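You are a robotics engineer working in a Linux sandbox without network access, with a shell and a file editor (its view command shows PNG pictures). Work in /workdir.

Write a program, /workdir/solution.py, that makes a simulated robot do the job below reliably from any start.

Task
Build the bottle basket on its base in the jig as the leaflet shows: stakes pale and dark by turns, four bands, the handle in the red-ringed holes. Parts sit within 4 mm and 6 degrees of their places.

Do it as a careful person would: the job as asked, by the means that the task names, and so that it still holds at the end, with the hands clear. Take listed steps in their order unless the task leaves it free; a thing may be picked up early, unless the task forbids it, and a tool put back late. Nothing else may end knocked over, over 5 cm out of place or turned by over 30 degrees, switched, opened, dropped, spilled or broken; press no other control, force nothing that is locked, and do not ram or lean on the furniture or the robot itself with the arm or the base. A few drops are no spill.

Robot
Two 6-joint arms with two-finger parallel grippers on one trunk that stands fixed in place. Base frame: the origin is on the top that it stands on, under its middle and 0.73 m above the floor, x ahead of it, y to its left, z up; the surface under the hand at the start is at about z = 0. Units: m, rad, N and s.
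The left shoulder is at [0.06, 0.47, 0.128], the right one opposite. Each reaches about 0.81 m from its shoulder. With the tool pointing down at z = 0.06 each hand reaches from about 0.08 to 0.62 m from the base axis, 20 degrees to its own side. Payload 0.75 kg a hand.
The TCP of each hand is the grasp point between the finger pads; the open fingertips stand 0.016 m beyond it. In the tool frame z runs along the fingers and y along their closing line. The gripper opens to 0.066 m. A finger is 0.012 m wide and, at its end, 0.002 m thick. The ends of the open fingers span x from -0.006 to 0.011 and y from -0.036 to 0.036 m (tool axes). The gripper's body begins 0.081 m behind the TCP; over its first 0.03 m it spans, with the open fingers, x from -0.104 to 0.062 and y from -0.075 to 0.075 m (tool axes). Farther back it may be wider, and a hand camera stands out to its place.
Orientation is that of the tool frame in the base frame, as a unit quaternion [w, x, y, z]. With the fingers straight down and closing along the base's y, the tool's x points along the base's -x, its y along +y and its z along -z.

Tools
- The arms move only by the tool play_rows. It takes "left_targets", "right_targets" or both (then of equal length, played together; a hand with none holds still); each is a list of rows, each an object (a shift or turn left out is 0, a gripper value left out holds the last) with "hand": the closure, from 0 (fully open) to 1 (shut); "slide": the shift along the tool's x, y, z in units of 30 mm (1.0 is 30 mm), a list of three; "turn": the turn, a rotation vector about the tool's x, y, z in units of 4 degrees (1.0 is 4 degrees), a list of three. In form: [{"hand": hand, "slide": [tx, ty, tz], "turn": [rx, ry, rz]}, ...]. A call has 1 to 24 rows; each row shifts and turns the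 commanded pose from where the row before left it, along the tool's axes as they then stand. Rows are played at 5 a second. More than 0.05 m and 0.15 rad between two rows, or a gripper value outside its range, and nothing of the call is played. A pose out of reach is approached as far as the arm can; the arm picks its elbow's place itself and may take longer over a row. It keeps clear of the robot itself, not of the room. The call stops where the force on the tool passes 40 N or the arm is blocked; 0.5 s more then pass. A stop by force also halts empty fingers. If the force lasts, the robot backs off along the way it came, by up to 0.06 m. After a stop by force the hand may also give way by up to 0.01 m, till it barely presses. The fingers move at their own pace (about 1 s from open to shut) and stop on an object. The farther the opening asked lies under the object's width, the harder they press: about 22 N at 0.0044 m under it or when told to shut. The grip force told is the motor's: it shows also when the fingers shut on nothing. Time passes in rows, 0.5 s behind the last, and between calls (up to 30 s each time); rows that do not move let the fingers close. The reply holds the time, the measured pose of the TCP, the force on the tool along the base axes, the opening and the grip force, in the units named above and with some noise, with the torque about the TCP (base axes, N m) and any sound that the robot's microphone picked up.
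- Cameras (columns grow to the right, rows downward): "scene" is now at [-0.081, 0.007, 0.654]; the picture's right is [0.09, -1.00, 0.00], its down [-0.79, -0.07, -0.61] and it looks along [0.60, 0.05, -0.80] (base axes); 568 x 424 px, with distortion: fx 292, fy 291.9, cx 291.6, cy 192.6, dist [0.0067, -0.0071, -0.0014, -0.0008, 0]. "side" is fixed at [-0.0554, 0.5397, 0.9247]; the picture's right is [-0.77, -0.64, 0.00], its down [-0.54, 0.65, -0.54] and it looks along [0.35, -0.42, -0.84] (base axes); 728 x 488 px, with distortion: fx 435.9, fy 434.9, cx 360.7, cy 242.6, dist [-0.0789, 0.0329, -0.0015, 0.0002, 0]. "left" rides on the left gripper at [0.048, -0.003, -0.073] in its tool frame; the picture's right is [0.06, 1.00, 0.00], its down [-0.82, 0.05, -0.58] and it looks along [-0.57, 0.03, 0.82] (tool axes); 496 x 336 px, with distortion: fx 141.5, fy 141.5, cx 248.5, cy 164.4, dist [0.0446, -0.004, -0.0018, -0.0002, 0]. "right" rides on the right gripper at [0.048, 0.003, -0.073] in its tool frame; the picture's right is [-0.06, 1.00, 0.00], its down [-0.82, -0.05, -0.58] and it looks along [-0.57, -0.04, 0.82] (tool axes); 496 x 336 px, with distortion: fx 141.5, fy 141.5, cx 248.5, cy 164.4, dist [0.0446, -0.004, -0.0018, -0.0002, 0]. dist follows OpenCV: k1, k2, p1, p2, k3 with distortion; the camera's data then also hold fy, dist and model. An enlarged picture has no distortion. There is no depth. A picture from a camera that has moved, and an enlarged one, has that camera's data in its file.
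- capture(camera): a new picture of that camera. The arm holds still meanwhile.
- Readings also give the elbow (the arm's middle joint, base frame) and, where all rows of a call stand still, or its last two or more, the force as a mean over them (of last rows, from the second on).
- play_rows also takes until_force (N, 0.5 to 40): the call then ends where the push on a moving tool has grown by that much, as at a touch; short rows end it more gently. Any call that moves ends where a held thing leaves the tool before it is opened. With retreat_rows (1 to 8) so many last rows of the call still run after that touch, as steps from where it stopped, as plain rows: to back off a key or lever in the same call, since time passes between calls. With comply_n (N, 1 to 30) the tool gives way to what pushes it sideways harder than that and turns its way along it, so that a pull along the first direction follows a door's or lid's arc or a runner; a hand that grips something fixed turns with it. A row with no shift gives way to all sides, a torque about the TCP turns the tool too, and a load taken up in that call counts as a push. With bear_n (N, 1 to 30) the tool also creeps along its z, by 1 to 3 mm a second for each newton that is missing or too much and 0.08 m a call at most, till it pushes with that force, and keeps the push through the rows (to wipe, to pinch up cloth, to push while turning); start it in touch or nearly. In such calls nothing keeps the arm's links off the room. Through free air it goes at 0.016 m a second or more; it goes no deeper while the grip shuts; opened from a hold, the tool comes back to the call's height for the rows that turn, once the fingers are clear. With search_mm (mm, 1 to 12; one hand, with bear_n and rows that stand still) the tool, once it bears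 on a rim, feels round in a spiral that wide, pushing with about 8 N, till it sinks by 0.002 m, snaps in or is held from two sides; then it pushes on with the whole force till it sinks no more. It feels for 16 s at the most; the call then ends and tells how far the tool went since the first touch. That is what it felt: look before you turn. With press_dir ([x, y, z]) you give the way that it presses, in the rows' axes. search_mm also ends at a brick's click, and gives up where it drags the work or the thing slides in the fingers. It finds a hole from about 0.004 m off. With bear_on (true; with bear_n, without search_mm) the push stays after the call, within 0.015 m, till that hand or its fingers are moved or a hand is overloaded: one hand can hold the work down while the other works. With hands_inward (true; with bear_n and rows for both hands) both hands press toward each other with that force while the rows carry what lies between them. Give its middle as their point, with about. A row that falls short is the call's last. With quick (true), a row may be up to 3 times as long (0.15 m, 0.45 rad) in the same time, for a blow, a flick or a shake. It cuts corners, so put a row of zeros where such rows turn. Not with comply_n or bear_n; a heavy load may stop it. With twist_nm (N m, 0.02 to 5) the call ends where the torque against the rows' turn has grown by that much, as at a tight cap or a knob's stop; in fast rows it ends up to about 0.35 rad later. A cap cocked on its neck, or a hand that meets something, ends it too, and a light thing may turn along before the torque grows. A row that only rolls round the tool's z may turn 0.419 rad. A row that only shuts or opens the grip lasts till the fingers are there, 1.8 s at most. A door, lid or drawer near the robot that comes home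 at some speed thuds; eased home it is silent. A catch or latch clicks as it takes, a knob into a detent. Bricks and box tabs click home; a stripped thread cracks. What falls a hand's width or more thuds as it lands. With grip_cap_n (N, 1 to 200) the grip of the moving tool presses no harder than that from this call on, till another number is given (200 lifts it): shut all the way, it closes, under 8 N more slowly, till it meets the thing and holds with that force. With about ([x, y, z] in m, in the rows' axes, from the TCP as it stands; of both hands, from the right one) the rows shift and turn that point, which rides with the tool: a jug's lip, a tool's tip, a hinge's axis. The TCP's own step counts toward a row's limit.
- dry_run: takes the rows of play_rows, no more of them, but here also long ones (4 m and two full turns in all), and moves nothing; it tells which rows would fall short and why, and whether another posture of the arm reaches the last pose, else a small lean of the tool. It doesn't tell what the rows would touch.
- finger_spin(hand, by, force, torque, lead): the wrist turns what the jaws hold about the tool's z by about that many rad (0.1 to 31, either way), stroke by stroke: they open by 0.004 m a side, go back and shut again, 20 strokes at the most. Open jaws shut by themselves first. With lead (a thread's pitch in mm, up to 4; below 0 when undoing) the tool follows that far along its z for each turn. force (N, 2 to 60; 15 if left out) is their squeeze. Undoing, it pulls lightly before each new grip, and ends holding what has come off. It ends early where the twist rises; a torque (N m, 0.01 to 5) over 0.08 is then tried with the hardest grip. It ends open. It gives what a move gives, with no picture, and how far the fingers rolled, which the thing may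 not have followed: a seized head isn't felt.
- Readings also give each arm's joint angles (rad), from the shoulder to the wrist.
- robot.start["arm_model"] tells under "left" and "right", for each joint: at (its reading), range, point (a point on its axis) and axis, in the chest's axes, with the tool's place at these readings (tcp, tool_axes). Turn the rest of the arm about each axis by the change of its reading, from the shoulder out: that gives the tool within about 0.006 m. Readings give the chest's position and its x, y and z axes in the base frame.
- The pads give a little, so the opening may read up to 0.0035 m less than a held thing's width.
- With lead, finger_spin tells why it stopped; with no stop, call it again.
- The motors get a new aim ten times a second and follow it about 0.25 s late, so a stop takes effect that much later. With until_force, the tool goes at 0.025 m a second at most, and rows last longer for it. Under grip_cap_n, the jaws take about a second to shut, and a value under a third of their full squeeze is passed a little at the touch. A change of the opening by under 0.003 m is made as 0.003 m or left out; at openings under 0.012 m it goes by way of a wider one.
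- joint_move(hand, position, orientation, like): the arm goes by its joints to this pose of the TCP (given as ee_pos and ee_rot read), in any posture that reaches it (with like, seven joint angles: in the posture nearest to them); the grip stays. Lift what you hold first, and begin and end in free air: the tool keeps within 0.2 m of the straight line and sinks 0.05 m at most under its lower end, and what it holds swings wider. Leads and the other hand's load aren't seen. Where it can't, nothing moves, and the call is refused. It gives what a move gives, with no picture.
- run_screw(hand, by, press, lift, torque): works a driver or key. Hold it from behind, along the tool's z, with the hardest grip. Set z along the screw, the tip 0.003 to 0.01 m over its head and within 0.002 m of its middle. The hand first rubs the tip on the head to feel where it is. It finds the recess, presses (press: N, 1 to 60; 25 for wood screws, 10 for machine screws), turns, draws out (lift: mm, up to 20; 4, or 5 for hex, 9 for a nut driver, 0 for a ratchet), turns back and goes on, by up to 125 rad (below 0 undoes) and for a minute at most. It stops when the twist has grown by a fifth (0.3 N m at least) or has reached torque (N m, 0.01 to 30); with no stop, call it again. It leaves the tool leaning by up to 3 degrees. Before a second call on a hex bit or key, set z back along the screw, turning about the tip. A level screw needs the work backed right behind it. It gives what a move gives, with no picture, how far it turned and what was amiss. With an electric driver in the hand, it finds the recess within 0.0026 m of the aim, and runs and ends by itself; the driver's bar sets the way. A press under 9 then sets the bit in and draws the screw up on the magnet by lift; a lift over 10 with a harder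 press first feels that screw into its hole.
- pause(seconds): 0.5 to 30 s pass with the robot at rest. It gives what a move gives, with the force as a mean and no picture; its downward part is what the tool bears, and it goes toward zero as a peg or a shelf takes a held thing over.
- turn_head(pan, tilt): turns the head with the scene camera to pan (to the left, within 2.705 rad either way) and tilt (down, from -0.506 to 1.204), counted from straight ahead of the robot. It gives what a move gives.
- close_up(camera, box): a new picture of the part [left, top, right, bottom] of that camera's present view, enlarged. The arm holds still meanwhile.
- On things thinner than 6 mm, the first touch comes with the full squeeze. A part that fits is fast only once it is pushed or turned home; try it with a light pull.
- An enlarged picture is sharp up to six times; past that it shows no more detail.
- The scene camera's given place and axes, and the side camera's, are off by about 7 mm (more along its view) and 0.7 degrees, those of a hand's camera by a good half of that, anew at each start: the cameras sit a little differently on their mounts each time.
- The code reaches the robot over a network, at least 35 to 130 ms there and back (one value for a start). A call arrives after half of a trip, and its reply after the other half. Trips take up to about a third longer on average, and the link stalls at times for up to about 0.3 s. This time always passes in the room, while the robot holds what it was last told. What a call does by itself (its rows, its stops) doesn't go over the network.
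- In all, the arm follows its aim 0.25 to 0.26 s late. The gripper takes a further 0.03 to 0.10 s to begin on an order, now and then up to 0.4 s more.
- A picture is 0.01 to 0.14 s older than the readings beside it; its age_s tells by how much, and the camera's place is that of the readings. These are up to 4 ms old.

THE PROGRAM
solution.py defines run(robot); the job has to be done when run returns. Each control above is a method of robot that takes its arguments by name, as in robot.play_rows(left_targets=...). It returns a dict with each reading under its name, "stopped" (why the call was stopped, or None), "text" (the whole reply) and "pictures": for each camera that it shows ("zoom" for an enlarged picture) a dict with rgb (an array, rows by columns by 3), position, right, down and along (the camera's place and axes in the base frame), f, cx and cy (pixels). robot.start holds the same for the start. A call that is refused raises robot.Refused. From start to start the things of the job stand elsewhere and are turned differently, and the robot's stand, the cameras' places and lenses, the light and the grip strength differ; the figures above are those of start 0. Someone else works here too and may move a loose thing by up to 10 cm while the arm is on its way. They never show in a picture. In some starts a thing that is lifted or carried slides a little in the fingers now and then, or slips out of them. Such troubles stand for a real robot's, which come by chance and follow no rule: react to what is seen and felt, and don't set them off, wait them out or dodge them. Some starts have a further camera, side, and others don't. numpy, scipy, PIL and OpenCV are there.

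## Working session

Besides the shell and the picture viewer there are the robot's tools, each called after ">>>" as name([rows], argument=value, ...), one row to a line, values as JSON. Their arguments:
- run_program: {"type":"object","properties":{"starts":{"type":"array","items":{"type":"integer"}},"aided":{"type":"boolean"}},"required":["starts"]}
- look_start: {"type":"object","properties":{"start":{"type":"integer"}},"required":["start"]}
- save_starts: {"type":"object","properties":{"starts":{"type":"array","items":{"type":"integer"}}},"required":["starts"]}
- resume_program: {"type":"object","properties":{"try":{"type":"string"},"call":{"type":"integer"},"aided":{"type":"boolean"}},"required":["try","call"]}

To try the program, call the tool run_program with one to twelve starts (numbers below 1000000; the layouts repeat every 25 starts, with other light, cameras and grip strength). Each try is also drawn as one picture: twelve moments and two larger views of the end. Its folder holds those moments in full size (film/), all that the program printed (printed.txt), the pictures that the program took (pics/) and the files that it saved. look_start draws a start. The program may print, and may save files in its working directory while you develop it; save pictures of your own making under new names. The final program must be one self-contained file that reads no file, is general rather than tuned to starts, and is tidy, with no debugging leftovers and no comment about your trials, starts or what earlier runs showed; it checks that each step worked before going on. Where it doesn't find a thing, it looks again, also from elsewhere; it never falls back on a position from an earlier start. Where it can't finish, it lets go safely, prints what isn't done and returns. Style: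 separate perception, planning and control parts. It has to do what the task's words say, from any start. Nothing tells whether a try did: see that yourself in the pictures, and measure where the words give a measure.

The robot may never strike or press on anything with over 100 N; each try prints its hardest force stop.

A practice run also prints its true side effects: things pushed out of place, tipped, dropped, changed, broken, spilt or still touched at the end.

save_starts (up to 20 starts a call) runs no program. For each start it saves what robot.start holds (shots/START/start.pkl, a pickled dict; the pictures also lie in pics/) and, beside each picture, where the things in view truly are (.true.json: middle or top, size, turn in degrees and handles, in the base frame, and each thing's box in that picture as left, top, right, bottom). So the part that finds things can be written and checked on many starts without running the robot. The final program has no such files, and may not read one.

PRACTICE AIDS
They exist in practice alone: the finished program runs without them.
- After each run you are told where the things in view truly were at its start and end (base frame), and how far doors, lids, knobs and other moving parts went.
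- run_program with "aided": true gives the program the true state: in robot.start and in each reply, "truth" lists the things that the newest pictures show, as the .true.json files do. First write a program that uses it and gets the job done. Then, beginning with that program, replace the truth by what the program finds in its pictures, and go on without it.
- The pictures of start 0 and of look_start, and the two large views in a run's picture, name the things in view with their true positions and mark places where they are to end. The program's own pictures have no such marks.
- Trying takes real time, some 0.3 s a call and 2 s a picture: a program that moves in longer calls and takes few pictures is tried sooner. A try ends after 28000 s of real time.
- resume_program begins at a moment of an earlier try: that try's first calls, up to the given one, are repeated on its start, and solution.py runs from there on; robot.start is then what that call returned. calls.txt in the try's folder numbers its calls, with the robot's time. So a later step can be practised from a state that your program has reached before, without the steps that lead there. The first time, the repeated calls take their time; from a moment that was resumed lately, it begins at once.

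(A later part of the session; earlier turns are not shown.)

```bash
cd /workdir && wc -l src/*.py && cat src/60_job.py
```

```text
  260 src/10_geometry.py
   89 src/20_calibration.py
  125 src/30_perception_base.py
  285 src/32_perception_rods.py
   88 src/34_perception_bands.py
  326 src/40_planning.py
  292 src/50_control.py
  636 src/60_job.py
 2101 total


# ======================================================================================
# The job
# ======================================================================================

def search_offsets(step):
    """Level offsets to try after misses: none twice, then ever wider round about."""
    return [np.zeros(3)] * 2 + [step * np.sqrt(1 + k / 3) * heading(2.4 * k) for k in range(10)]


class Workshop:
    """The robot, what it knows of the table, and the moves that all steps share."""

    def __init__(self, robot):
        self.link = Link(robot)
        self.arms = [Arm(self.link, side) for side in ("left", "right")]
        self.head = Head(self.link)
        self.scene = Scene([arm.reach.shoulder for arm in self.arms])
        self.middle = np.array([0.35, 0.04, 0.04])      # where the head looks to see the work

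    def arms_near(self, point):
        return sorted(self.arms, key=lambda arm: np.linalg.norm(arm.reach.shoulder - point))

    def travel(self, arm, target):
        """Takes an arm to a pose, with the other one out of its way."""
        for other in self.arms:
            if other is not arm:
                self.park(other)
        arm.travel(target, self.scene.pillars())

    def lift_clear(self, arm):
        lowest = apply(arm.pose, arm.shape)[:, 2].min()
        if lowest < STAKE_TOP + 0.01:
            arm.rise(STAKE_TOP + 0.02 - lowest)

    def park(self, arm):
        target = parking_pose(arm.reach)
        if np.linalg.norm(arm.pose[:3, 3] - target[:3, 3]) > 0.05:
            self.lift_clear(arm)
            arm.travel(target, self.scene.pillars())

    def clear_view(self):
        for arm in self.arms:
            self.park(arm)

    def put_back(self, arm):
        """Returns what a hand holds to where it was taken."""
        self.lift_clear(arm)
        tool = arm.placing(arm.load.origin)
        self.travel(arm, shifted(tool, 0.04 * UP))
        arm.line_up(tool, TOP, 0.034, 0.001)
        arm.lower(TOP, tool[2, 3] + 0.002, firm_until=tool[2, 3] + 0.02)
        arm.grip(0.02)

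    def free_hands(self):
        for arm in self.arms:
            if arm.load is not None:
                self.put_back(arm)
        self.clear_view()

    def persist(self, tries, step, *arguments):
        """Runs a step, and after a trouble frees the hands and runs it again, so many times at most."""
        for left in reversed(range(tries)):
            try:
                self.free_hands() if left < tries - 1 else None
                return step(*arguments)
            except Trouble as trouble:
                note("TROUBLE", ncall(), trouble)  # dev
                if not left:
                    raise trouble

    def measure_load(self, arm, measure, spots, points):
        """Measures the load at one tool pose after another, till two results agree at its points.

        What was known before counts as a first result.
        """
        results = [arm.load.held]
        for spot in spots:
            arm.move(spot)
            seen = measure(arm)
            if seen is not None:
                held = inverse(arm.pose) @ seen
                if any(np.abs(apply(held, points) - apply(old, points)).max() < 0.0016 for old in results):
                    arm.load.held = held
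                    return
                results.append(held)
            note("AGAIN", end=" ")  # dev
        raise Trouble(f"the {arm.load.name} is not seen clearly in the fingers")

    def head_views(self):
        """The head's view of the table's middle, then views turned to either side."""
        for aside in (0.0, 0.3, -0.3):
            self.head.face(self.middle + (-0.2 * abs(aside), aside, 0))
            yield self.head.survey()

    def look_from_head(self, points, margin):
        """An enlarged picture from the direction in which the head camera was levelled."""
        self.head.face(self.middle)
        return self.head.look(points, margin)

    def look_at_basket(self):
        self.clear_view()
        outline = self.scene.base.outline
        return self.look_from_head(np.vstack([outline, at_height(outline, STAKE_TOP)]), 0.012)

    def find_base(self):
        for view in self.head_views():
            for guess in base_candidates(view):
                found = find_base(self.head.look(Base(guess, 0.0).outline), guess)
                if found:
                    self.scene.base, placed = found
                    self.head.correction = inverse(placed.given) @ placed.frame
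                    self.middle = self.head.target
                    return
        raise Trouble("the base was not found")

    def find_holder(self, shade):
        """The feet of the rods that stand in a rack or in the handle's block."""
        for view in self.head_views():
            feet, _ = find_uprights(view, shade, self.scene.base.centre, 0.42, 0.003)
            near = self.head.look(np.vstack([circle(feet.mean(0) + z * UP, 0.08) for z in (0, 0.15)]))
            feet, score = find_uprights(near, shade, feet.mean(0), 0.03, 0.001)
            note(shade, mm(feet.mean(0) - self.scene.base.centre), score)  # dev
            if score > 0.5:
                return feet
        raise Trouble(f"the {shade} rods were not found")

    def survey(self):
        scene = self.scene
        self.clear_view()
        self.find_base()
        scene.table = table_corners(self.head.survey())
        for arm in self.arms:
            arm.reach.keep_within(scene.table)
        note(scene.base, scene.table)  # dev
        for shade in STAKE_HOLES:
            scene.racks[shade] = self.find_holder(shade)
            scene.racked[shade] = set(range(len(scene.racks[shade])))
        scene.block = self.find_holder("handle")
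        scene.handle = standing_handle(*scene.block)

    def sight_holes(self, arm, view, search=False):
        """Refines the arm's model by the empty holes in its view. Returns the corrected view."""
        base = self.scene.base
        if search:
            ring, _ = match_hole_ring(view, base.centre, base.angle + np.radians(np.arange(-10, 11, 2.5)))
            marks, seen = locate_holes(view, base.holes, ring, 0.005)
            if len(marks) >= 6:
                view = arm.model.learn(arm.joints, view, marks, seen, keep=False)
        empty = base.holes[[k for k in range(HOLE_COUNT) if k not in self.scene.stakes]]
        marks, seen = locate_holes(view, empty, empty, 0.004)
        if len(marks) == 0:
            return view
        note("(%d %.1f)" % (len(marks), 1e3 * np.linalg.norm((seen - marks).mean(0))), end=" ")  # dev
        arm.sightings += len(marks)
        return arm.model.learn(arm.joints, view, marks, seen)

    def calibrate(self, arm):
        base = self.scene.base
        basket = pillar(base.centre, BASE_RADIUS, STAKE_TOP)
        for view in SURVEY_VIEWS:
            target = viewing_pose(arm.reach, base.centre, view, [basket, *self.scene.pillars()])
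            if target is not None:
                self.travel(arm, target)
                self.sight_holes(arm, arm.look(base.outline), search=arm.sightings < 36)
        note("\n", arm.side, mm(arm.model.values))  # dev
        if arm.sightings < 50:
            raise Trouble(f"the {arm.side} hand's camera did not find the holes")

    def nudge(self, point, direction):
        """Pushes whatever stands out beyond a point back to it, with the pad of one finger."""
        for arm in self.arms_near(point):
            tool = plan_nudge(arm.reach, point, direction, self.scene.stake_pillars())
            if tool is None:
                continue
            lift = STAKE_TOP + 0.025 - point[2]
            arm.grip(FULL_OPENING)
            self.travel(arm, shifted(tool, lift * UP))
            arm.line_up(shifted(tool, (lift - 0.012) * UP), TOP, 0.012, 0.002)
            arm.move(tool, 0.008)
            pad = apply(arm.pose, (0, 0, FINGER_END - 0.003))
            note("nudge", arm.side, mm(pad - point - 0.021 * direction), end=" ")  # dev
            arm.grip(2 * (pad - point) @ direction)
            arm.grip(FULL_OPENING)
            arm.rise(lift, 0.012)
            return
        note("NONUDGE", end=" ")  # dev


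class StakeWork:
    """Takes stakes from their racks and stands them in the base."""

    OUTLINE = shaft(0.0, STAKE_LENGTH)[::3]

    def __init__(self, shop):
        self.shop, self.scene = shop, shop.scene

    def set_all(self, shade):
        arm = self.shop.arms_near(self.scene.racks[shade].mean(0))[0]
        holes = self.scene.base.holes
        order = sorted(STAKE_HOLES[shade], key=lambda k: -np.linalg.norm(holes[k] - arm.reach.shoulder))
        self.locate_rack(arm, shade)
        for _ in range(3):
            for index in order:
                if index not in self.scene.stakes:
                    self.shop.persist(3, self.set_one, arm, shade, index)
                    checkpoint()  # dev
            self.check()
            if self.scene.stakes >= set(order):
                return
        raise Trouble(f"not all {shade} stakes stand")

    def locate_rack(self, arm, shade):
        """Corrects the rack's place by the camera of the hand that will take from it."""
        middle = self.scene.racks[shade].mean(0)
        for swivel in (0, 25, -25):
            target = viewing_pose(arm.reach, at_height(middle, 0.07), (swivel, 35, 2, 0.0, 0.25),
                                  self.scene.pillars())
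            if target is None:
                continue
            self.shop.travel(arm, target)
            view = arm.look(np.vstack([circle(middle + z * UP, 0.075) for z in (0.02, 0.14)]))
            feet, score = match_uprights(view, shade, self.scene.racks[shade], 0.012, 0.001,
                                         np.radians(np.arange(-6, 7, 2)))
            note("rack", shade, mm(feet.mean(0) - middle), score)  # dev
            if score > 0.5:
                self.scene.racks[shade] = feet
                return

    def set_one(self, arm, shade, index):
        note("\n%d" % ncall(), shade, index, end=" ")  # dev
        hole = self.scene.base.holes[index]
        self.take_racked(arm, shade, hole)
        self.insert(arm, hole)
        self.scene.stakes.add(index)

    def take_racked(self, arm, shade, hole):
        """Draws the nearest stake out of its rack."""
        scene, feet = self.scene, self.scene.racks[shade]
        if not scene.racked[shade]:
            raise Trouble(f"no {shade} stake is left in the rack")
        slot = min(scene.racked[shade], key=lambda k: np.linalg.norm(feet[k] - arm.reach.shoulder))
        top = at_height(feet[slot], RACK_FLOOR + STAKE_LENGTH)
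        others = [p for p in scene.pillars() if p != pillar(top, STAKE_RADIUS, top[2])]
        plan = plan_stake(arm.reach, top, hole, others)
        if plan is None:
            raise Trouble("a stake or its hole is out of reach")
        hold, frame = plan
        arm.grip(0.020)
        for aside in (0.0, 0.012, -0.012):
            self.shop.travel(arm, shifted(frame @ hold, 0.036 * UP + aside * frame[:3, 1]))
            seen = self.measure_racked(arm, frame)
            load = Load(f"{shade} stake", self.OUTLINE, 2 * STAKE_RADIUS, pose(seen.frame[:3, 3], frame[:3, :3]))
            if seen.shows() and arm.pinch(load, hold):
                break
        else:
            raise Trouble(f"a {shade} stake could not be gripped")
        scene.racked[shade].remove(slot)
        arm.move(shifted(arm.pose, 0.03 * UP), 0.008)
        arm.move(carrying_pose(arm.reach, frame, load.held, STAKE_TOP + 0.014))

    def measure_racked(self, arm, frame):
        view = arm.look(apply(frame, [(0, 0.015, 0.02), (0, -0.015, 0.02), (0, 0, -0.09)]))
        features = [Rod(shaft(0.006, 0.08), (0.006, 0.005)), End(TOP, UP, (0.006, 0.001))]
        seen = measure_part(frame, (0.004, 0.004, 0.001, 0.015, 0.015, 0.001), [(view, features, 1)])
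        note("racked", mm((inverse(frame) @ seen.frame)[:3, 3]), seen.scores, seen.misfit, end=" ")  # dev
        return seen

    def look_at_held(self, arm):
        return arm.look(apply(arm.carried, [(0, 0, 0.012), (-0.025, 0, -0.14), (0.02, 0, -0.126)]))

    def measure_held(self, arm):
        """The held stake's frame, as the hand's camera shows it over the base, or None."""
        view = self.shop.sight_holes(arm, self.look_at_held(arm))
        features = [End(TOP, UP, (0.008, 0.002)), Rod(shaft(0.07, 0.11), (0.004, 0.006)),
                    End(TIP, -UP, (0.016, 0.0006))]
        seen = measure_part(arm.carried, (0.002, 0.001, 0.004, 0.02, 0.05, 0.001), [(view, features, 1)])
        note("held", mm(apply(inverse(arm.carried) @ seen.frame, [TOP, TIP]) - [TOP, TIP]), seen.scores, seen.misfit, end=" ")  # dev
        return seen.frame if seen.shows() else None

    def has_entered(self, arm):
        """Whether the tip is down in the hole, rather than the stake pushed up through the fingers."""
        seen = measure_part(arm.carried, (1e-4, 1e-4, 0.01, 1e-4, 1e-4, 1e-4),
                            [(self.look_at_held(arm), [End(TOP, UP, (0.009, 0.001))], 1)])
        note("slid", mm((inverse(arm.carried) @ seen.frame)[2, 3]), seen.scores, end=" ")  # dev
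        return max(apply(frame, TIP)[2] for frame in (seen.frame, arm.carried)) < BASE_TOP - 0.005

    def insert(self, arm, hole):
        """Carries a stake into the ring, measures it there, and lets it down into its hole."""
        scene, load = self.scene, arm.load
        stance = stake_stance(arm.reach, at_height(hole, STAKE_TOP + 0.005), inverse(load.held), 0.014,
                              scene.pillars(), 0.025, False)
        if stance is None:
            raise Trouble("a hole is out of reach")
        axes = stance[1][:3, :3]
        middle = pose(scene.base.centre, axes)
        self.shop.travel(arm, carrying_pose(arm.reach, middle, load.held, STAKE_TOP + 0.019))
        for offset in search_offsets(0.0009):
            spots = (carrying_pose(arm.reach, middle, load.held, z) for z in (0.05, 0.075, 0.045, 0.062, 0.055))
            self.shop.measure_load(arm, self.measure_held, spots, TOP)
            arm.recentre(-0.010 * UP)
            tip = apply(load.held, TIP)
            target = arm.placing(pose(at_height(hole + offset @ axes.T, BASE_TOP) - TIP, axes))
            arm.move(shifted(target, 0.018 * UP))
            note("lu", ncall(), end=" ")  # dev
            arm.line_up(target, tip, 0.007, 0.0008)
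            note(ncall(), end=" ")  # dev
            arm.lower(tip, BASE_TOP - 0.009, firm_until=BASE_TOP - 0.003)
            note(ncall(), mm(apply(arm.pose, tip) - hole), end=" ")  # dev
            if self.has_entered(arm):
                arm.grip(0.014)
                arm.move(shifted(arm.pose, 0.03 * UP), 0.01)
                return
            note("MISS\n    ", end="")  # dev
< truncated lines 326-357 >
...empty(arm.look(scene.base.outline), doubtful)

    def gather(self):
        """Tips those stakes inward whose tops would stand in a band's way."""
        centre = self.scene.base.centre
        for _ in range(3):
            outward = [level(top - centre) for top in self.find_tops(self.shop.look_at_basket()).values()]
            outward = [unit(v) for v in outward if np.linalg.norm(v) > HOLE_CIRCLE + 0.0018]
            if not outward:
                return
            for direction in outward:
                point = centre + (HOLE_CIRCLE + STAKE_RADIUS - 0.0015) * direction
                self.shop.nudge(at_height(point, STAKE_TOP - 0.012), -direction)


class BandWork:
    """Lays the bands round the stakes."""

    OUTLINE = np.vstack([band_wall(24, 0.0), band_wall(24, BAND_HEIGHT)])
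    SEEN = 0.4                  # the least score of a band that is believed

    def __init__(self, shop, stakes):
        self.shop, self.scene, self.stakes = shop, shop.scene, stakes

    def set_next(self):
        colour = BAND_ORDER[self.scene.layers]
        note("\n%d" % ncall(), colour, end=" ")  # dev
        self.stakes.gather()
        arm, plan = self.choose(self.find(colour))
        self.take(arm, plan, colour)
        self.slip_over(arm, plan)
        arm.move(arm.placing(plan.place), 0.006)
        note("let go", mm(arm.carried[:3, 3] - self.scene.base.centre), end=" ")  # dev
        arm.grip(0.009)
        arm.rise(STAKE_TOP + 0.01 - plan.place[2, 3], 0.012)
        self.centre_top_band()
        self.scene.layers += 1

    def find(self, colour):
        """The frame of a band of this colour on the table. Notes where the others lie."""
        scene = self.scene
        self.shop.clear_view()
        for view in self.shop.head_views():
            scene.loose_bands = []
            for middle, score in band_candidates(view, scene.base.centre - (0.1, 0, 0)):
                if score < 0.6 or np.linalg.norm(middle - scene.base.centre) < JIG_RADIUS:
                    continue
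                near = self.shop.head.look(circle(middle, 0.095))
                frame, score = fit_band([near], pose(middle), TOP, (0.004, 0.004, 0.0005, 0.003, 0.003, 0.001))
                if score > self.SEEN:
                    scene.loose_bands.append((band_colour(near, frame), level(frame[:3, 3])))
            note([(c, mm(m[:2])) for c, m in scene.loose_bands], end=" ")  # dev
            for k in np.argsort([middle[1] for _, middle in scene.loose_bands]):
                if scene.loose_bands[k][0] == colour:
                    return pose(scene.loose_bands.pop(k)[1])
        raise Trouble(f"no {colour} band was found")

    def choose(self, lying):
        for arm in self.shop.arms_near(lying[:3, 3]):
            plan = plan_band(arm.reach, self.scene, lying)
            if plan is not None:
                return arm, plan
        raise Trouble("a band is out of reach")

    def take(self, arm, plan, colour):
        """Lifts a band by its wall."""
        frame = plan.pick
        self.shop.travel(arm, shifted(frame @ plan.hold, 0.09 * UP))
        arm.grip(0.03)
        view = arm.look(apply(frame, circle(TOP, 0.09)))
        seen, score = fit_band([view], frame, TOP, (0.008, 0.008, 0.002, 0.01, 0.01, 0.001),
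                               apply(arm.pose, arm.shape))
        note(arm.side, "lying", mm(seen[:3, 3] - frame[:3, 3]), score, end=" ")  # dev
        if score < self.SEEN:
            raise Trouble(f"the {colour} band is no longer where it lay")
        frame = shifted(frame, level(seen[:3, 3] - frame[:3, 3]))
        if not arm.pinch(Load(f"{colour} band", self.OUTLINE, BAND_WALL, frame), plan.hold):
            raise Trouble(f"the {colour} band was not gripped")
        arm.rise(0.03, 0.01)
        arm.rise(STAKE_TOP - 0.005, 0.03)
        self.shop.measure_load(arm, partial(self.measure_held, plan), self.spots(arm.pose), self.OUTLINE)

    @staticmethod
    def spots(tool):
        return [shifted(tool, by) for by in ((0, 0, 0), (0, 0, 0.012), (0.01, 0, 0.004), (0, 0.01, 0.008))]

    def measure_held(self, plan, arm):
        """The held band's frame, as the hand's camera shows it, or None."""
        view = arm.look(apply(arm.carried, circle(BAND_HEIGHT / 2 * UP, 0.085)))
        seen, score = fit_band([view], arm.carried, plan.pinch, (0.002, 0.001, 0.002, 0.05, 0.04, 0.06),
                               apply(arm.pose, gripper_surface(BAND_WALL)))
        note("held", mm(seen[:3, 3] - arm.carried[:3, 3]), np.degrees(turn_vector(inverse(arm.carried) @ seen)), score, end=" ")  # dev
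        return seen if score > self.SEEN else None

    def slip_over(self, arm, plan):
        """Brings the band's lower rim down past the tops of all stakes."""
        entry = pose(at_height(plan.place[:3, 3], STAKE_TOP), plan.place[:3, :3])
        self.shop.travel(arm, arm.placing(shifted(entry, 0.028 * UP)))
        offset = np.zeros(3)
        for _ in range(5):
            self.shop.measure_load(arm, partial(self.measure_held, plan), self.spots(arm.pose), self.OUTLINE)
            middle = arm.load.held[:3, 3]
            arm.line_up(arm.placing(shifted(entry, offset)), middle, 0.010, 0.0008)
            arm.lower(middle, STAKE_TOP - 0.014, step=0.003)
            seen = self.measure_held(plan, arm)
            seen = arm.carried if seen is None else seen
            if apply(seen, band_wall(24, 0.0))[:, 2].max() < STAKE_TOP - 0.005:
                return
            note("CAUGHT\n    ", end="")  # dev
            offset = 0.5 * offset - 0.002 * unit(level(seen[:3, 2] - arm.carried[:3, 2]) + 1e-9)
            arm.load.held = inverse(arm.pose) @ seen
            arm.rise(0.04, 0.01)
        raise Trouble("a band does not pass the stakes")

    def centre_top_band(self):
        """Checks that the newest band lies on the stack and pushes it to the middle."""
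        seat = at_height(self.scene.base.centre, BASE_TOP + self.scene.layers * BAND_HEIGHT)
        for left in reversed(range(4)):
            seen, score = fit_band([self.shop.look_at_basket()], pose(seat), TOP,
                                   (0.004, 0.004, 0.0003, 0.003, 0.003, 0.001))
            offset = level(seen[:3, 3] - seat)
            note("\n    seated", mm(offset), score, truth_near(self.shop.link, "band", seat), end=" ")  # dev
            if score < self.SEEN or np.linalg.norm(offset) > 0.011:
                raise Trouble("a band has not come down on the stack")
            if np.linalg.norm(offset) < 0.002 or self.scene.layers == 0 or not left:
                return
            self.shop.nudge(seat + BAND_OUTSIDE * unit(offset) + (BAND_HEIGHT - 0.005) * UP, -unit(offset))


class HandleWork:
    """Stands the handle in the red-ringed holes."""

    OUTLINE = np.vstack([shaft(0, LEG_LENGTH)[::3], shaft(0, LEG_LENGTH, HANDLE_SPAN)[::3], arch(0, 180, 15)])
    FAR_ARCH = [Rod(arch(110, 175), (0.008, 0.008)), Rod(arch(60, 110), (0.005, 0.005))]

    def __init__(self, shop):
        self.shop, self.scene = shop, shop.scene

    def set(self):
        note("\n%d" % ncall(), "handle", end=" ")  # dev
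        arm, standing, hold, seat = self.choose()
        self.take(arm, standing, hold)
        self.insert(arm, seat)
        arm.grip(0.02)
        arm.move(arm.pose @ pose((0, 0, -0.045)), 0.01)
        self.scene.handle = seat

    def choose(self):
        """An arm, the handle's frame in its block, the hold on it, and its frame in the basket."""
        for arm in self.shop.arms_near(self.scene.block.mean(0)):
            near, far = sorted(self.scene.block, key=lambda foot: np.linalg.norm(foot - arm.reach.shoulder))
            for standing in (standing_handle(near, far), standing_handle(far, near)):
                plan = plan_handle(arm.reach, self.scene, standing)
                if plan is not None:
                    return (arm, standing, *plan)
        raise Trouble("the handle is out of reach")

    def take(self, arm, frame, hold):
        """Draws the handle out of its block."""
        arm.grip(FULL_OPENING)
        self.shop.travel(arm, shifted(frame @ hold @ pose((0, 0, -0.07)), 0.03 * UP))
        view = arm.look(apply(frame, 1.15 * self.OUTLINE))
        features = [Rod(shaft(0, 0.09), (0.015, 0.015)), Rod(shaft(0, 0.09, HANDLE_SPAN), (0.012, 0.012)),
                    Rod(arch(10, 70), (0.008, 0.008)), Rod(arch(70, 130), (0.005, 0.005))]
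        seen = measure_part(frame, (0.008, 0.008, 0.001, 0.02, 0.005, 0.06), [(view, features, 1)])
        note("standing", mm(seen.frame[:3, 3] - frame[:3, 3]), seen.scores, seen.misfit, end=" ")  # dev
        if not seen.shows(slice(3)):
            raise Trouble("the handle is not seen in its block")
        frame = pose(seen.frame[:3, 3], turn(bearing(seen.frame[:3, 0]) * UP))
        arm.grip(0.03)
        if not arm.pinch(Load("handle", self.OUTLINE, 2 * STAKE_RADIUS, frame), hold):
            raise Trouble("the handle was not gripped")
        self.scene.handle = None
        arm.rise(0.04, 0.008)
        arm.rise(0.1)
        self.measure_at(arm, arm.carried)

    def measure_at(self, arm, frame):
        spots = [arm.placing(shifted(frame, by * UP)) for by in (0, 0.012, 0.004, 0.016, 0.008)]
        self.shop.measure_load(arm, self.measure_held, spots, HANDLE_TIPS)

    def look_at_held(self, arm):
        return self.shop.look_from_head(apply(arm.carried, self.OUTLINE), 0.02)

    def measure_held(self, arm):
        """The held handle's frame, as the head's and the hand's camera show it, or None."""
        far = self.look_at_held(arm)
        near = arm.look(apply(arm.carried, [(-0.02, 0, 0), (0.136, 0, -0.06), *(1.1 * HANDLE_TIPS)]))
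        by_head = [*self.FAR_ARCH, Rod(shaft(0, 0.1, HANDLE_SPAN), (0.004, 0.005))]
        by_hand = [Rod(shaft(0.022, 0.123), (0.003, 0.005)), Rod(shaft(0.08, 0.123, HANDLE_SPAN), (0.005, 0.005)),
                   *[End(tip, -UP, (0.005, 0.0006)) for tip in HANDLE_TIPS]]
        seen = measure_part(arm.carried, (0.0015, 0.0015, 0.002, 0.03, 0.04, 0.03),
                            [(far, by_head, 5), (near, by_hand, 1)])
        note("held", mm(apply(inverse(arm.carried) @ seen.frame, [TOP, *HANDLE_TIPS]) - [TOP, *HANDLE_TIPS]), seen.scores, seen.misfit, end=" ")  # dev
        return seen.frame if seen.shows([0, 3, 4, 6]) else None

    def insert(self, arm, seat):
        """Lets the legs down inside the bands and into their holes."""
        ledges = BASE_TOP + BAND_HEIGHT * np.arange(len(BAND_ORDER), -1, -1)
        above = shifted(seat, (STAKE_LENGTH + 0.012) * UP)
        self.shop.travel(arm, arm.placing(above))
        for offset in search_offsets(0.001)[1:]:
            self.measure_at(arm, above)
            if all(self.pass_ledge(arm, shifted(seat, offset), z) for z in ledges) and self.has_entered(arm):
                arm.line_up(arm.placing(shifted(seat, 0.001 * UP)), arm.load.held[:3, 3], 0.003, 0.0008)
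                return
            note("MISS\n    ", end="")  # dev
            arm.move(arm.placing(above), 0.008)
        raise Trouble("the handle does not go into its holes")

    def pass_ledge(self, arm, seat, z):
        """Takes the tips down past a band's upper rim or the base's top. Tells whether it could."""
        middle = apply(arm.load.held, HANDLE_TIPS.mean(0))
        for _ in range(3):
            arm.line_up(arm.placing(shifted(seat, (z - HOLE_FLOOR) * UP)), middle, 0.007, 0.0008)
            reached = arm.lower(middle, z - 0.009, firm_until=z - 0.003)
            note("\n    ledge", ncall(), mm(apply(arm.carried, HANDLE_TIPS) - self.scene.base.centre), end=" ")  # dev
            if reached < z - 0.005:
                return True
        return False

    def has_entered(self, arm):
        """Whether the arch shows that both tips are down, rather than the handle pushed up in the fingers."""
        seen = measure_part(arm.carried, (0.001, 0.001, 0.004, 0.003, 0.04, 0.003),
                            [(self.look_at_held(arm), self.FAR_ARCH, 5)])
        note("entered", mm(apply(seen.frame, HANDLE_TIPS) - self.scene.base.centre), seen.scores, end=" ")  # dev
        return seen.shows() and apply(seen.frame, HANDLE_TIPS)[:, 2].max() < BASE_TOP - 0.003

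    def straighten(self):
        """Checks that the handle stands in its holes, and sets it upright if it leans."""
        seat = self.scene.handle
        features = [Rod(arch(65, 115), (0.012, 0.012)), Rod(arch(15, 65), (0.005, 0.003)),
                    Rod(arch(115, 165), (0.003, 0.005))]
        for _ in range(12):
            self.shop.clear_view()
            view = self.shop.look_from_head(apply(seat, self.OUTLINE), 0.025)
            seen = measure_part(seat, (0.001, 0.008, 0.001, 0.05, 0.003, 0.003), [(view, features, 3)])
            note("\ncheck", mm(apply(inverse(seat) @ seen.frame, [TOP, CROWN]) - [TOP, CROWN]), seen.scores, seen.misfit)  # dev
            if not seen.shows():
                raise Trouble("the handle is not seen in the basket")
            if np.linalg.norm(apply(seen.frame, CROWN) - apply(seat, CROWN)) < 0.0045:
                return
            self.centre_crown(seat)
        raise Trouble("the handle keeps leaning")

    def centre_crown(self, seat):
        """Closes the fingers loosely on either side of the handle's top."""
        for arm in self.shop.arms_near(apply(seat, CROWN)):
            tool = plan_crown_hold(arm.reach, seat)
            if tool is not None:
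                note("crown", arm.side)  # dev
                arm.grip(0.045)
                self.shop.travel(arm, shifted(tool, 0.04 * UP))
                arm.line_up(tool, TOP, 0.025, 0.0006)
                arm.lower(TOP, tool[2, 3])
                arm.grip(0.0095)
                self.shop.link.call("pause", seconds=1.5)
                arm.grip(0.03)
                arm.rise(0.04)
                return


class Job:
    """The leaflet's steps, in their order."""

    def __init__(self, robot):
        self.shop = shop = Workshop(robot)
        stakes = StakeWork(shop)
        bands, handle = BandWork(shop, stakes), HandleWork(shop)
        self.steps = [("finding the parts", shop.survey)]
        self.steps += [(f"checking the {arm.side} arm", partial(shop.calibrate, arm)) for arm in shop.arms]
        self.steps += [(f"{shade} stakes", partial(stakes.set_all, shade)) for shade in STAKE_HOLES]
        self.steps += [(f"{colour} band", partial(shop.persist, 3, bands.set_next)) for colour in BAND_ORDER]
        self.steps += [("handle", handle.set), ("checking the handle", handle.straighten)]

    def build(self):
        while self.steps:
            self.steps[0][1]()
            self.steps.pop(0)
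            checkpoint()  # dev


def run(robot):
    job = Job(robot)
    restore(job)  # dev
    try:
        job.build()
        print("The basket is built.")
    except (Trouble, robot.Refused) as trouble:
        print(f"Stopped because {trouble}. Not done: {', '.join(name for name, _ in job.steps)}.")
```

```bash
cd /workdir && cat src/50_control.py
```

```text
# ======================================================================================
# Control
# ======================================================================================

class Trouble(Exception):
    """A step of the job could not be done."""


class Link:
    """The robot and its newest readings."""

    def __init__(self, robot):
        self.robot = robot
        self.readings = robot.start

    def call(self, tool, **arguments):
        reply = getattr(self.robot, tool)(**arguments)
        if "left_ee_pos" in reply:
            self.readings = reply
        return reply

    def capture(self, camera):
        return View(self.call("capture", camera=camera)["pictures"][camera])

    def close_up(self, camera, box):
        return View(self.call("close_up", camera=camera, box=box)["pictures"]["zoom"])


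@dataclass
class Load:
    """A part in the fingers."""
    name: str
    outline: np.ndarray         # points of it, in its own frame
    width: float                # where it is pinched
    origin: np.ndarray          # its frame where it was taken
    held: np.ndarray = None     # its frame in the tool frame


class Arm:
    """Moves one arm to true poses, making up for its joints' friction and sag."""

    LAG = np.array([0.002, 0.009, 0.005, 0.002, 0.002, 0.005])      # behind the aim, after a move

    def __init__(self, link, side):
        self.link, self.side = link, side
        start = link.readings
        chest = pose(start["chest position"], np.array(start["chest axes"]).T)
        self.kinematics = Kinematics(start["arm_model"][side], chest)
        self.lens = View(start["pictures"][side])
        self.model = ArmModel(self.kinematics, inverse(self.read_pose()) @ self.lens.given)
        self.reach = Reach(self.model)
        self.joints = self.read_joints()
        self.aim = self.joints.copy()
        self.sag = np.array([0.0, 0.004, 0.0, 0.0, 0.003, 0.0])
        self.trend = np.zeros(6)
        self.sightings = 0                      # how many holes its model has learnt from
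        self.load = None

    def reading(self, name):
        return self.link.readings[f"{self.side}_{name}"]

    def read_pose(self):
        w, x, y, z = self.reading("ee_rot")
        return pose(self.reading("ee_pos"), Rotation.from_quat([x, y, z, w]).as_matrix())

    def read_joints(self):
        """The joint readings, sharpened by the finer reading of the tool's position."""
        joints = np.array(self.reading("joint angles"))[Kinematics.JOINTS]
        jacobian, tool = self.kinematics.jacobian(joints)
        read = self.read_pose()
        error = np.r_[read[:3, 3] - tool[:3, 3], turn_vector(read[:3, :3] @ tool[:3, :3].T)]
        weight = np.r_[[7.0] * 3, [0.7] * 3]
        rows = weight[:, None] * jacobian
        return joints + np.linalg.solve(rows.T @ rows + np.eye(6), rows.T @ (weight * error))

    @property
    def pose(self):
        return self.model.tool(self.joints)

    @property
    def opening(self):
        return self.reading("opening")

    @property
    def shape(self):
        """Points of the gripper and its load, in the tool frame."""
        hand = gripper_surface(self.opening)
        return hand if self.load is None else np.vstack([hand, apply(self.load.held, self.load.outline)])

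    @property
    def carried(self):
        """The frame of its load."""
        return self.pose @ self.load.held

    def placing(self, frame):
        """The tool pose that has the load at this frame."""
        return frame @ inverse(self.load.held)

    def play(self, aims, **options):
        """Plays rows through these joint aims. Returns why the robot stopped, if it did."""
        frames = [self.kinematics.forward(aim) for aim in [self.aim, *aims]]
        rows = []
        for before, after in zip(frames, frames[1:]):
            step = inverse(before) @ after
            pieces = int(max(np.linalg.norm(step[:3, 3]) / 0.048, np.linalg.norm(turn_vector(step)) / 0.145)) + 1
            for piece in range(pieces):
                step = inverse(blend(before, after, piece / pieces)) @ blend(before, after, (piece + 1) / pieces)
                rows.append({"slide": (step[:3, 3] / 0.03).tolist(),
                             "turn": (np.degrees(turn_vector(step)) / 4).tolist()})
        for first in range(0, len(rows), 24):
            reply = self.link.call("play_rows", **{f"{self.side}_targets": rows[first:first + 24]}, **options)
            self.joints = self.read_joints()
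            if reply["stopped"]:
                note("STOPPED", ncall(), reply["stopped"])  # dev
                self.aim = self.joints.copy()
                self.check_load()
                return reply["stopped"]
            if "out of reach" in reply["text"]:
                self.aim_here()
                return "out of reach"
        self.aim = np.array(aims[-1])
        self.check_load()
        return None

    def aim_here(self):
        """Sets the commanded pose to the present one."""
        self.aim = self.joints.copy()
        self.link.call("joint_move", hand=self.side, position=self.reading("ee_pos"),
                       orientation=self.reading("ee_rot"), like=self.reading("joint angles"))
        self.joints = self.read_joints()

    def drive(self, postures, learning=0.25):
        """Goes through these postures in free air and learns from where the joints come to rest."""
        aims, before = [], self.joints
        for posture in postures:
            self.trend = np.clip(self.trend + (posture - before) / (0.7 * self.LAG + 0.002), -1, 1)
            aims.append(posture - self.sag + self.trend * self.LAG)
            before = posture
        stopped = self.play(aims)
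        if stopped:
            raise Trouble(f"the {self.side} arm was stopped: {stopped}")
        self.sag = np.clip(self.sag + learning * (self.joints - postures[-1]), -0.03, 0.03)

    def travel(self, target, pillars):
        """Goes to a pose by a route that keeps the hand and its load clear of the pillars."""
        goal = None if target is None else self.reach.posture(target)
        if goal is None:
            raise Trouble(f"a place is beyond the {self.side} arm's reach")
        route = self.reach.route(self.joints, goal, self.shape, pillars)
        if route is None:
            raise Trouble(f"the {self.side} arm's way is blocked")
        self.drive(route)

    def rise(self, by, step=0.02):
        """Goes up as straight as the arm's reach allows."""
        if self.reach.reaches(self.pose, (by,)):
            self.move(shifted(self.pose, by * UP), step)
        else:
            self.drive(self.reach.between(self.joints, self.reach.raised(self.joints, by), step))

    def move(self, target, step=0.02):
        """Goes to a pose in a straight line."""
        if target is None:
            raise Trouble(f"a place is beyond the {self.side} arm's reach")
        self.drive(self.line_to(target, step))

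    def line_to(self, target, step):
        start, postures = self.pose, [self.joints]
        change = inverse(start) @ target
        count = int(max(np.linalg.norm(change[:3, 3]), np.linalg.norm(turn_vector(change)) / 4) / step) + 1
        for k in range(count):
            postures.append(self.model.joints_for(blend(start, target, (k + 1) / count), postures[-1]))
            if postures[-1] is None:
                raise Trouble(f"a way leaves the {self.side} arm's reach")
        return postures[1:]

    def line_up(self, target, point, height, tolerance, tries=30):
        """Hovers so that lowering the shoulder alone takes a point of the tool to its target place.

        The joints stick and slip, so the aim is corrected until they happen to rest well.
        """
        place = apply(target, point)
        goal = self.model.joints_for(target, self.joints)
        if goal is None:
            raise Trouble(f"a place is beyond the {self.side} arm's reach")
        fall = self.kinematics.jacobian(goal, place)[0][:3, 1]
        goal[1] += height / fall[2]
        for attempt in range(tries):
            error = apply(self.pose, point) - place
            aside = np.linalg.norm(error - fall * error[2] / fall[2])
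            if aside < tolerance * (1 + attempt / tries) and abs(error[2] - height) < 0.003:
                return True
            near = np.linalg.norm(error - height * UP) < 0.008
            self.drive([goal] if near else self.line_to(self.model.tool(goal), 0.01), 0.5 if near else 0.25)
        return False

    def lower(self, point, z, firm_until=None, step=0.004):
        """Lowers the shoulder alone, while the other joints stick, till a point is down at z.

        Below firm_until something may be in the way, so it goes on in short steps and gives up
        when they bring no progress. Returns the height reached.
        """
        height = apply(self.pose, point)[2]
        fall = self.kinematics.jacobian(self.joints, apply(self.pose, point))[0][2, 1]
        shoulder = np.eye(6)[1]
        self.trend[1] = -np.sign(fall)
        first = self.joints[1] + (max(z, firm_until or z) - height) / fall
        change = first - self.sag[1] + self.trend[1] * self.LAG[1] - self.aim[1]
        count = int(abs(change * fall) / step) + 1
        stopped = self.play([self.aim + shoulder * change * (k + 1) / count for k in range(count)])
        heights = [apply(self.pose, point)[2]]
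        while not stopped and heights[-1] > z + 0.0015 and len(heights) < 20:
            if len(heights) > 3 and heights[-4] - heights[-1] < 0.0015:
                break
            stopped = self.play([self.aim - shoulder * 0.003 / fall])
            heights.append(apply(self.pose, point)[2])
        return heights[-1]

    def grip(self, opening):
        self.load = None
        rows = [{"hand": float(np.clip(1 - opening / FULL_OPENING, 0, 1))}]
        self.link.call("play_rows", **{f"{self.side}_targets": rows})
        self.joints = self.read_joints()

    def holds(self, width):
        """Whether the shut fingers stand as they do on a thing this thick. Their pads give a little."""
        return max(width - 0.0028, 0.0007) < self.opening < width + 0.0025

    def pinch(self, load, hold):
        """Comes down on a part and grips it. If it is not felt, opens and goes up again."""
        tool, opening = load.origin @ hold, self.opening
        self.line_up(tool, TOP, 0.028, 0.0012)
        self.lower(TOP, tool[2, 3], step=0.007)
        self.grip(0.0)
        note("op", self.opening * 1e3, end=" ")  # dev
        if not self.holds(load.width):
            self.grip(opening)
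            self.rise(0.036)
            return False
        self.load, load.held = load, inverse(self.pose) @ load.origin
        load.held[1, 3] -= apply(load.held, hold[:3, 3])[1]         # the fingers centre it
        return True

    def recentre(self, pinched):
        """Learns where the middle of the fingers' gap is from this point of the measured load."""
        aside = 0.5 * apply(self.load.held, pinched) * (0, 1, 0)
        self.model.middle += aside
        self.load.held = pose(-aside) @ self.load.held

    def check_load(self):
        if self.load is not None and not self.holds(self.load.width):
            name, self.load = self.load.name, None
            raise Trouble(f"the {name} has slipped from the fingers")

    def look(self, points, margin=0.0):
        """An enlarged picture of these points from the hand's camera, at its true pose."""
        box = self.lens.placed(self.pose @ self.model.seat()).box_around(points, margin)
        view = self.link.close_up(self.side, box)
        joints = self.kinematics.solve(view.given @ inverse(self.model.camera_seat), self.joints)
        self.joints = self.joints if joints is None else joints
        return view.placed(self.pose @ self.model.seat())


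class Head:
    """The head camera, with the correction of its mounting error."""

    def __init__(self, link):
        self.link = link
        self.correction = np.eye(4)
        self.lens = View(link.readings["pictures"]["scene"])
        self.target = None

    def corrected(self, view):
        return view.placed(view.given @ self.correction)

    def survey(self):
        self.lens = self.link.capture("scene")
        return self.corrected(self.lens)

    def look(self, points, margin=0.0):
        return self.corrected(self.link.close_up("scene", self.corrected(self.lens).box_around(points, margin)))

    def face(self, point):
        if np.array_equal(point, self.target):
            return
        ahead = point - self.lens.eye
        tilt = np.arctan2(-ahead[2], np.linalg.norm(ahead[:2]))
        self.link.call("turn_head", pan=bearing(ahead), tilt=float(np.clip(tilt, 0.0, 1.2)))
        self.target = point
        self.survey()
```

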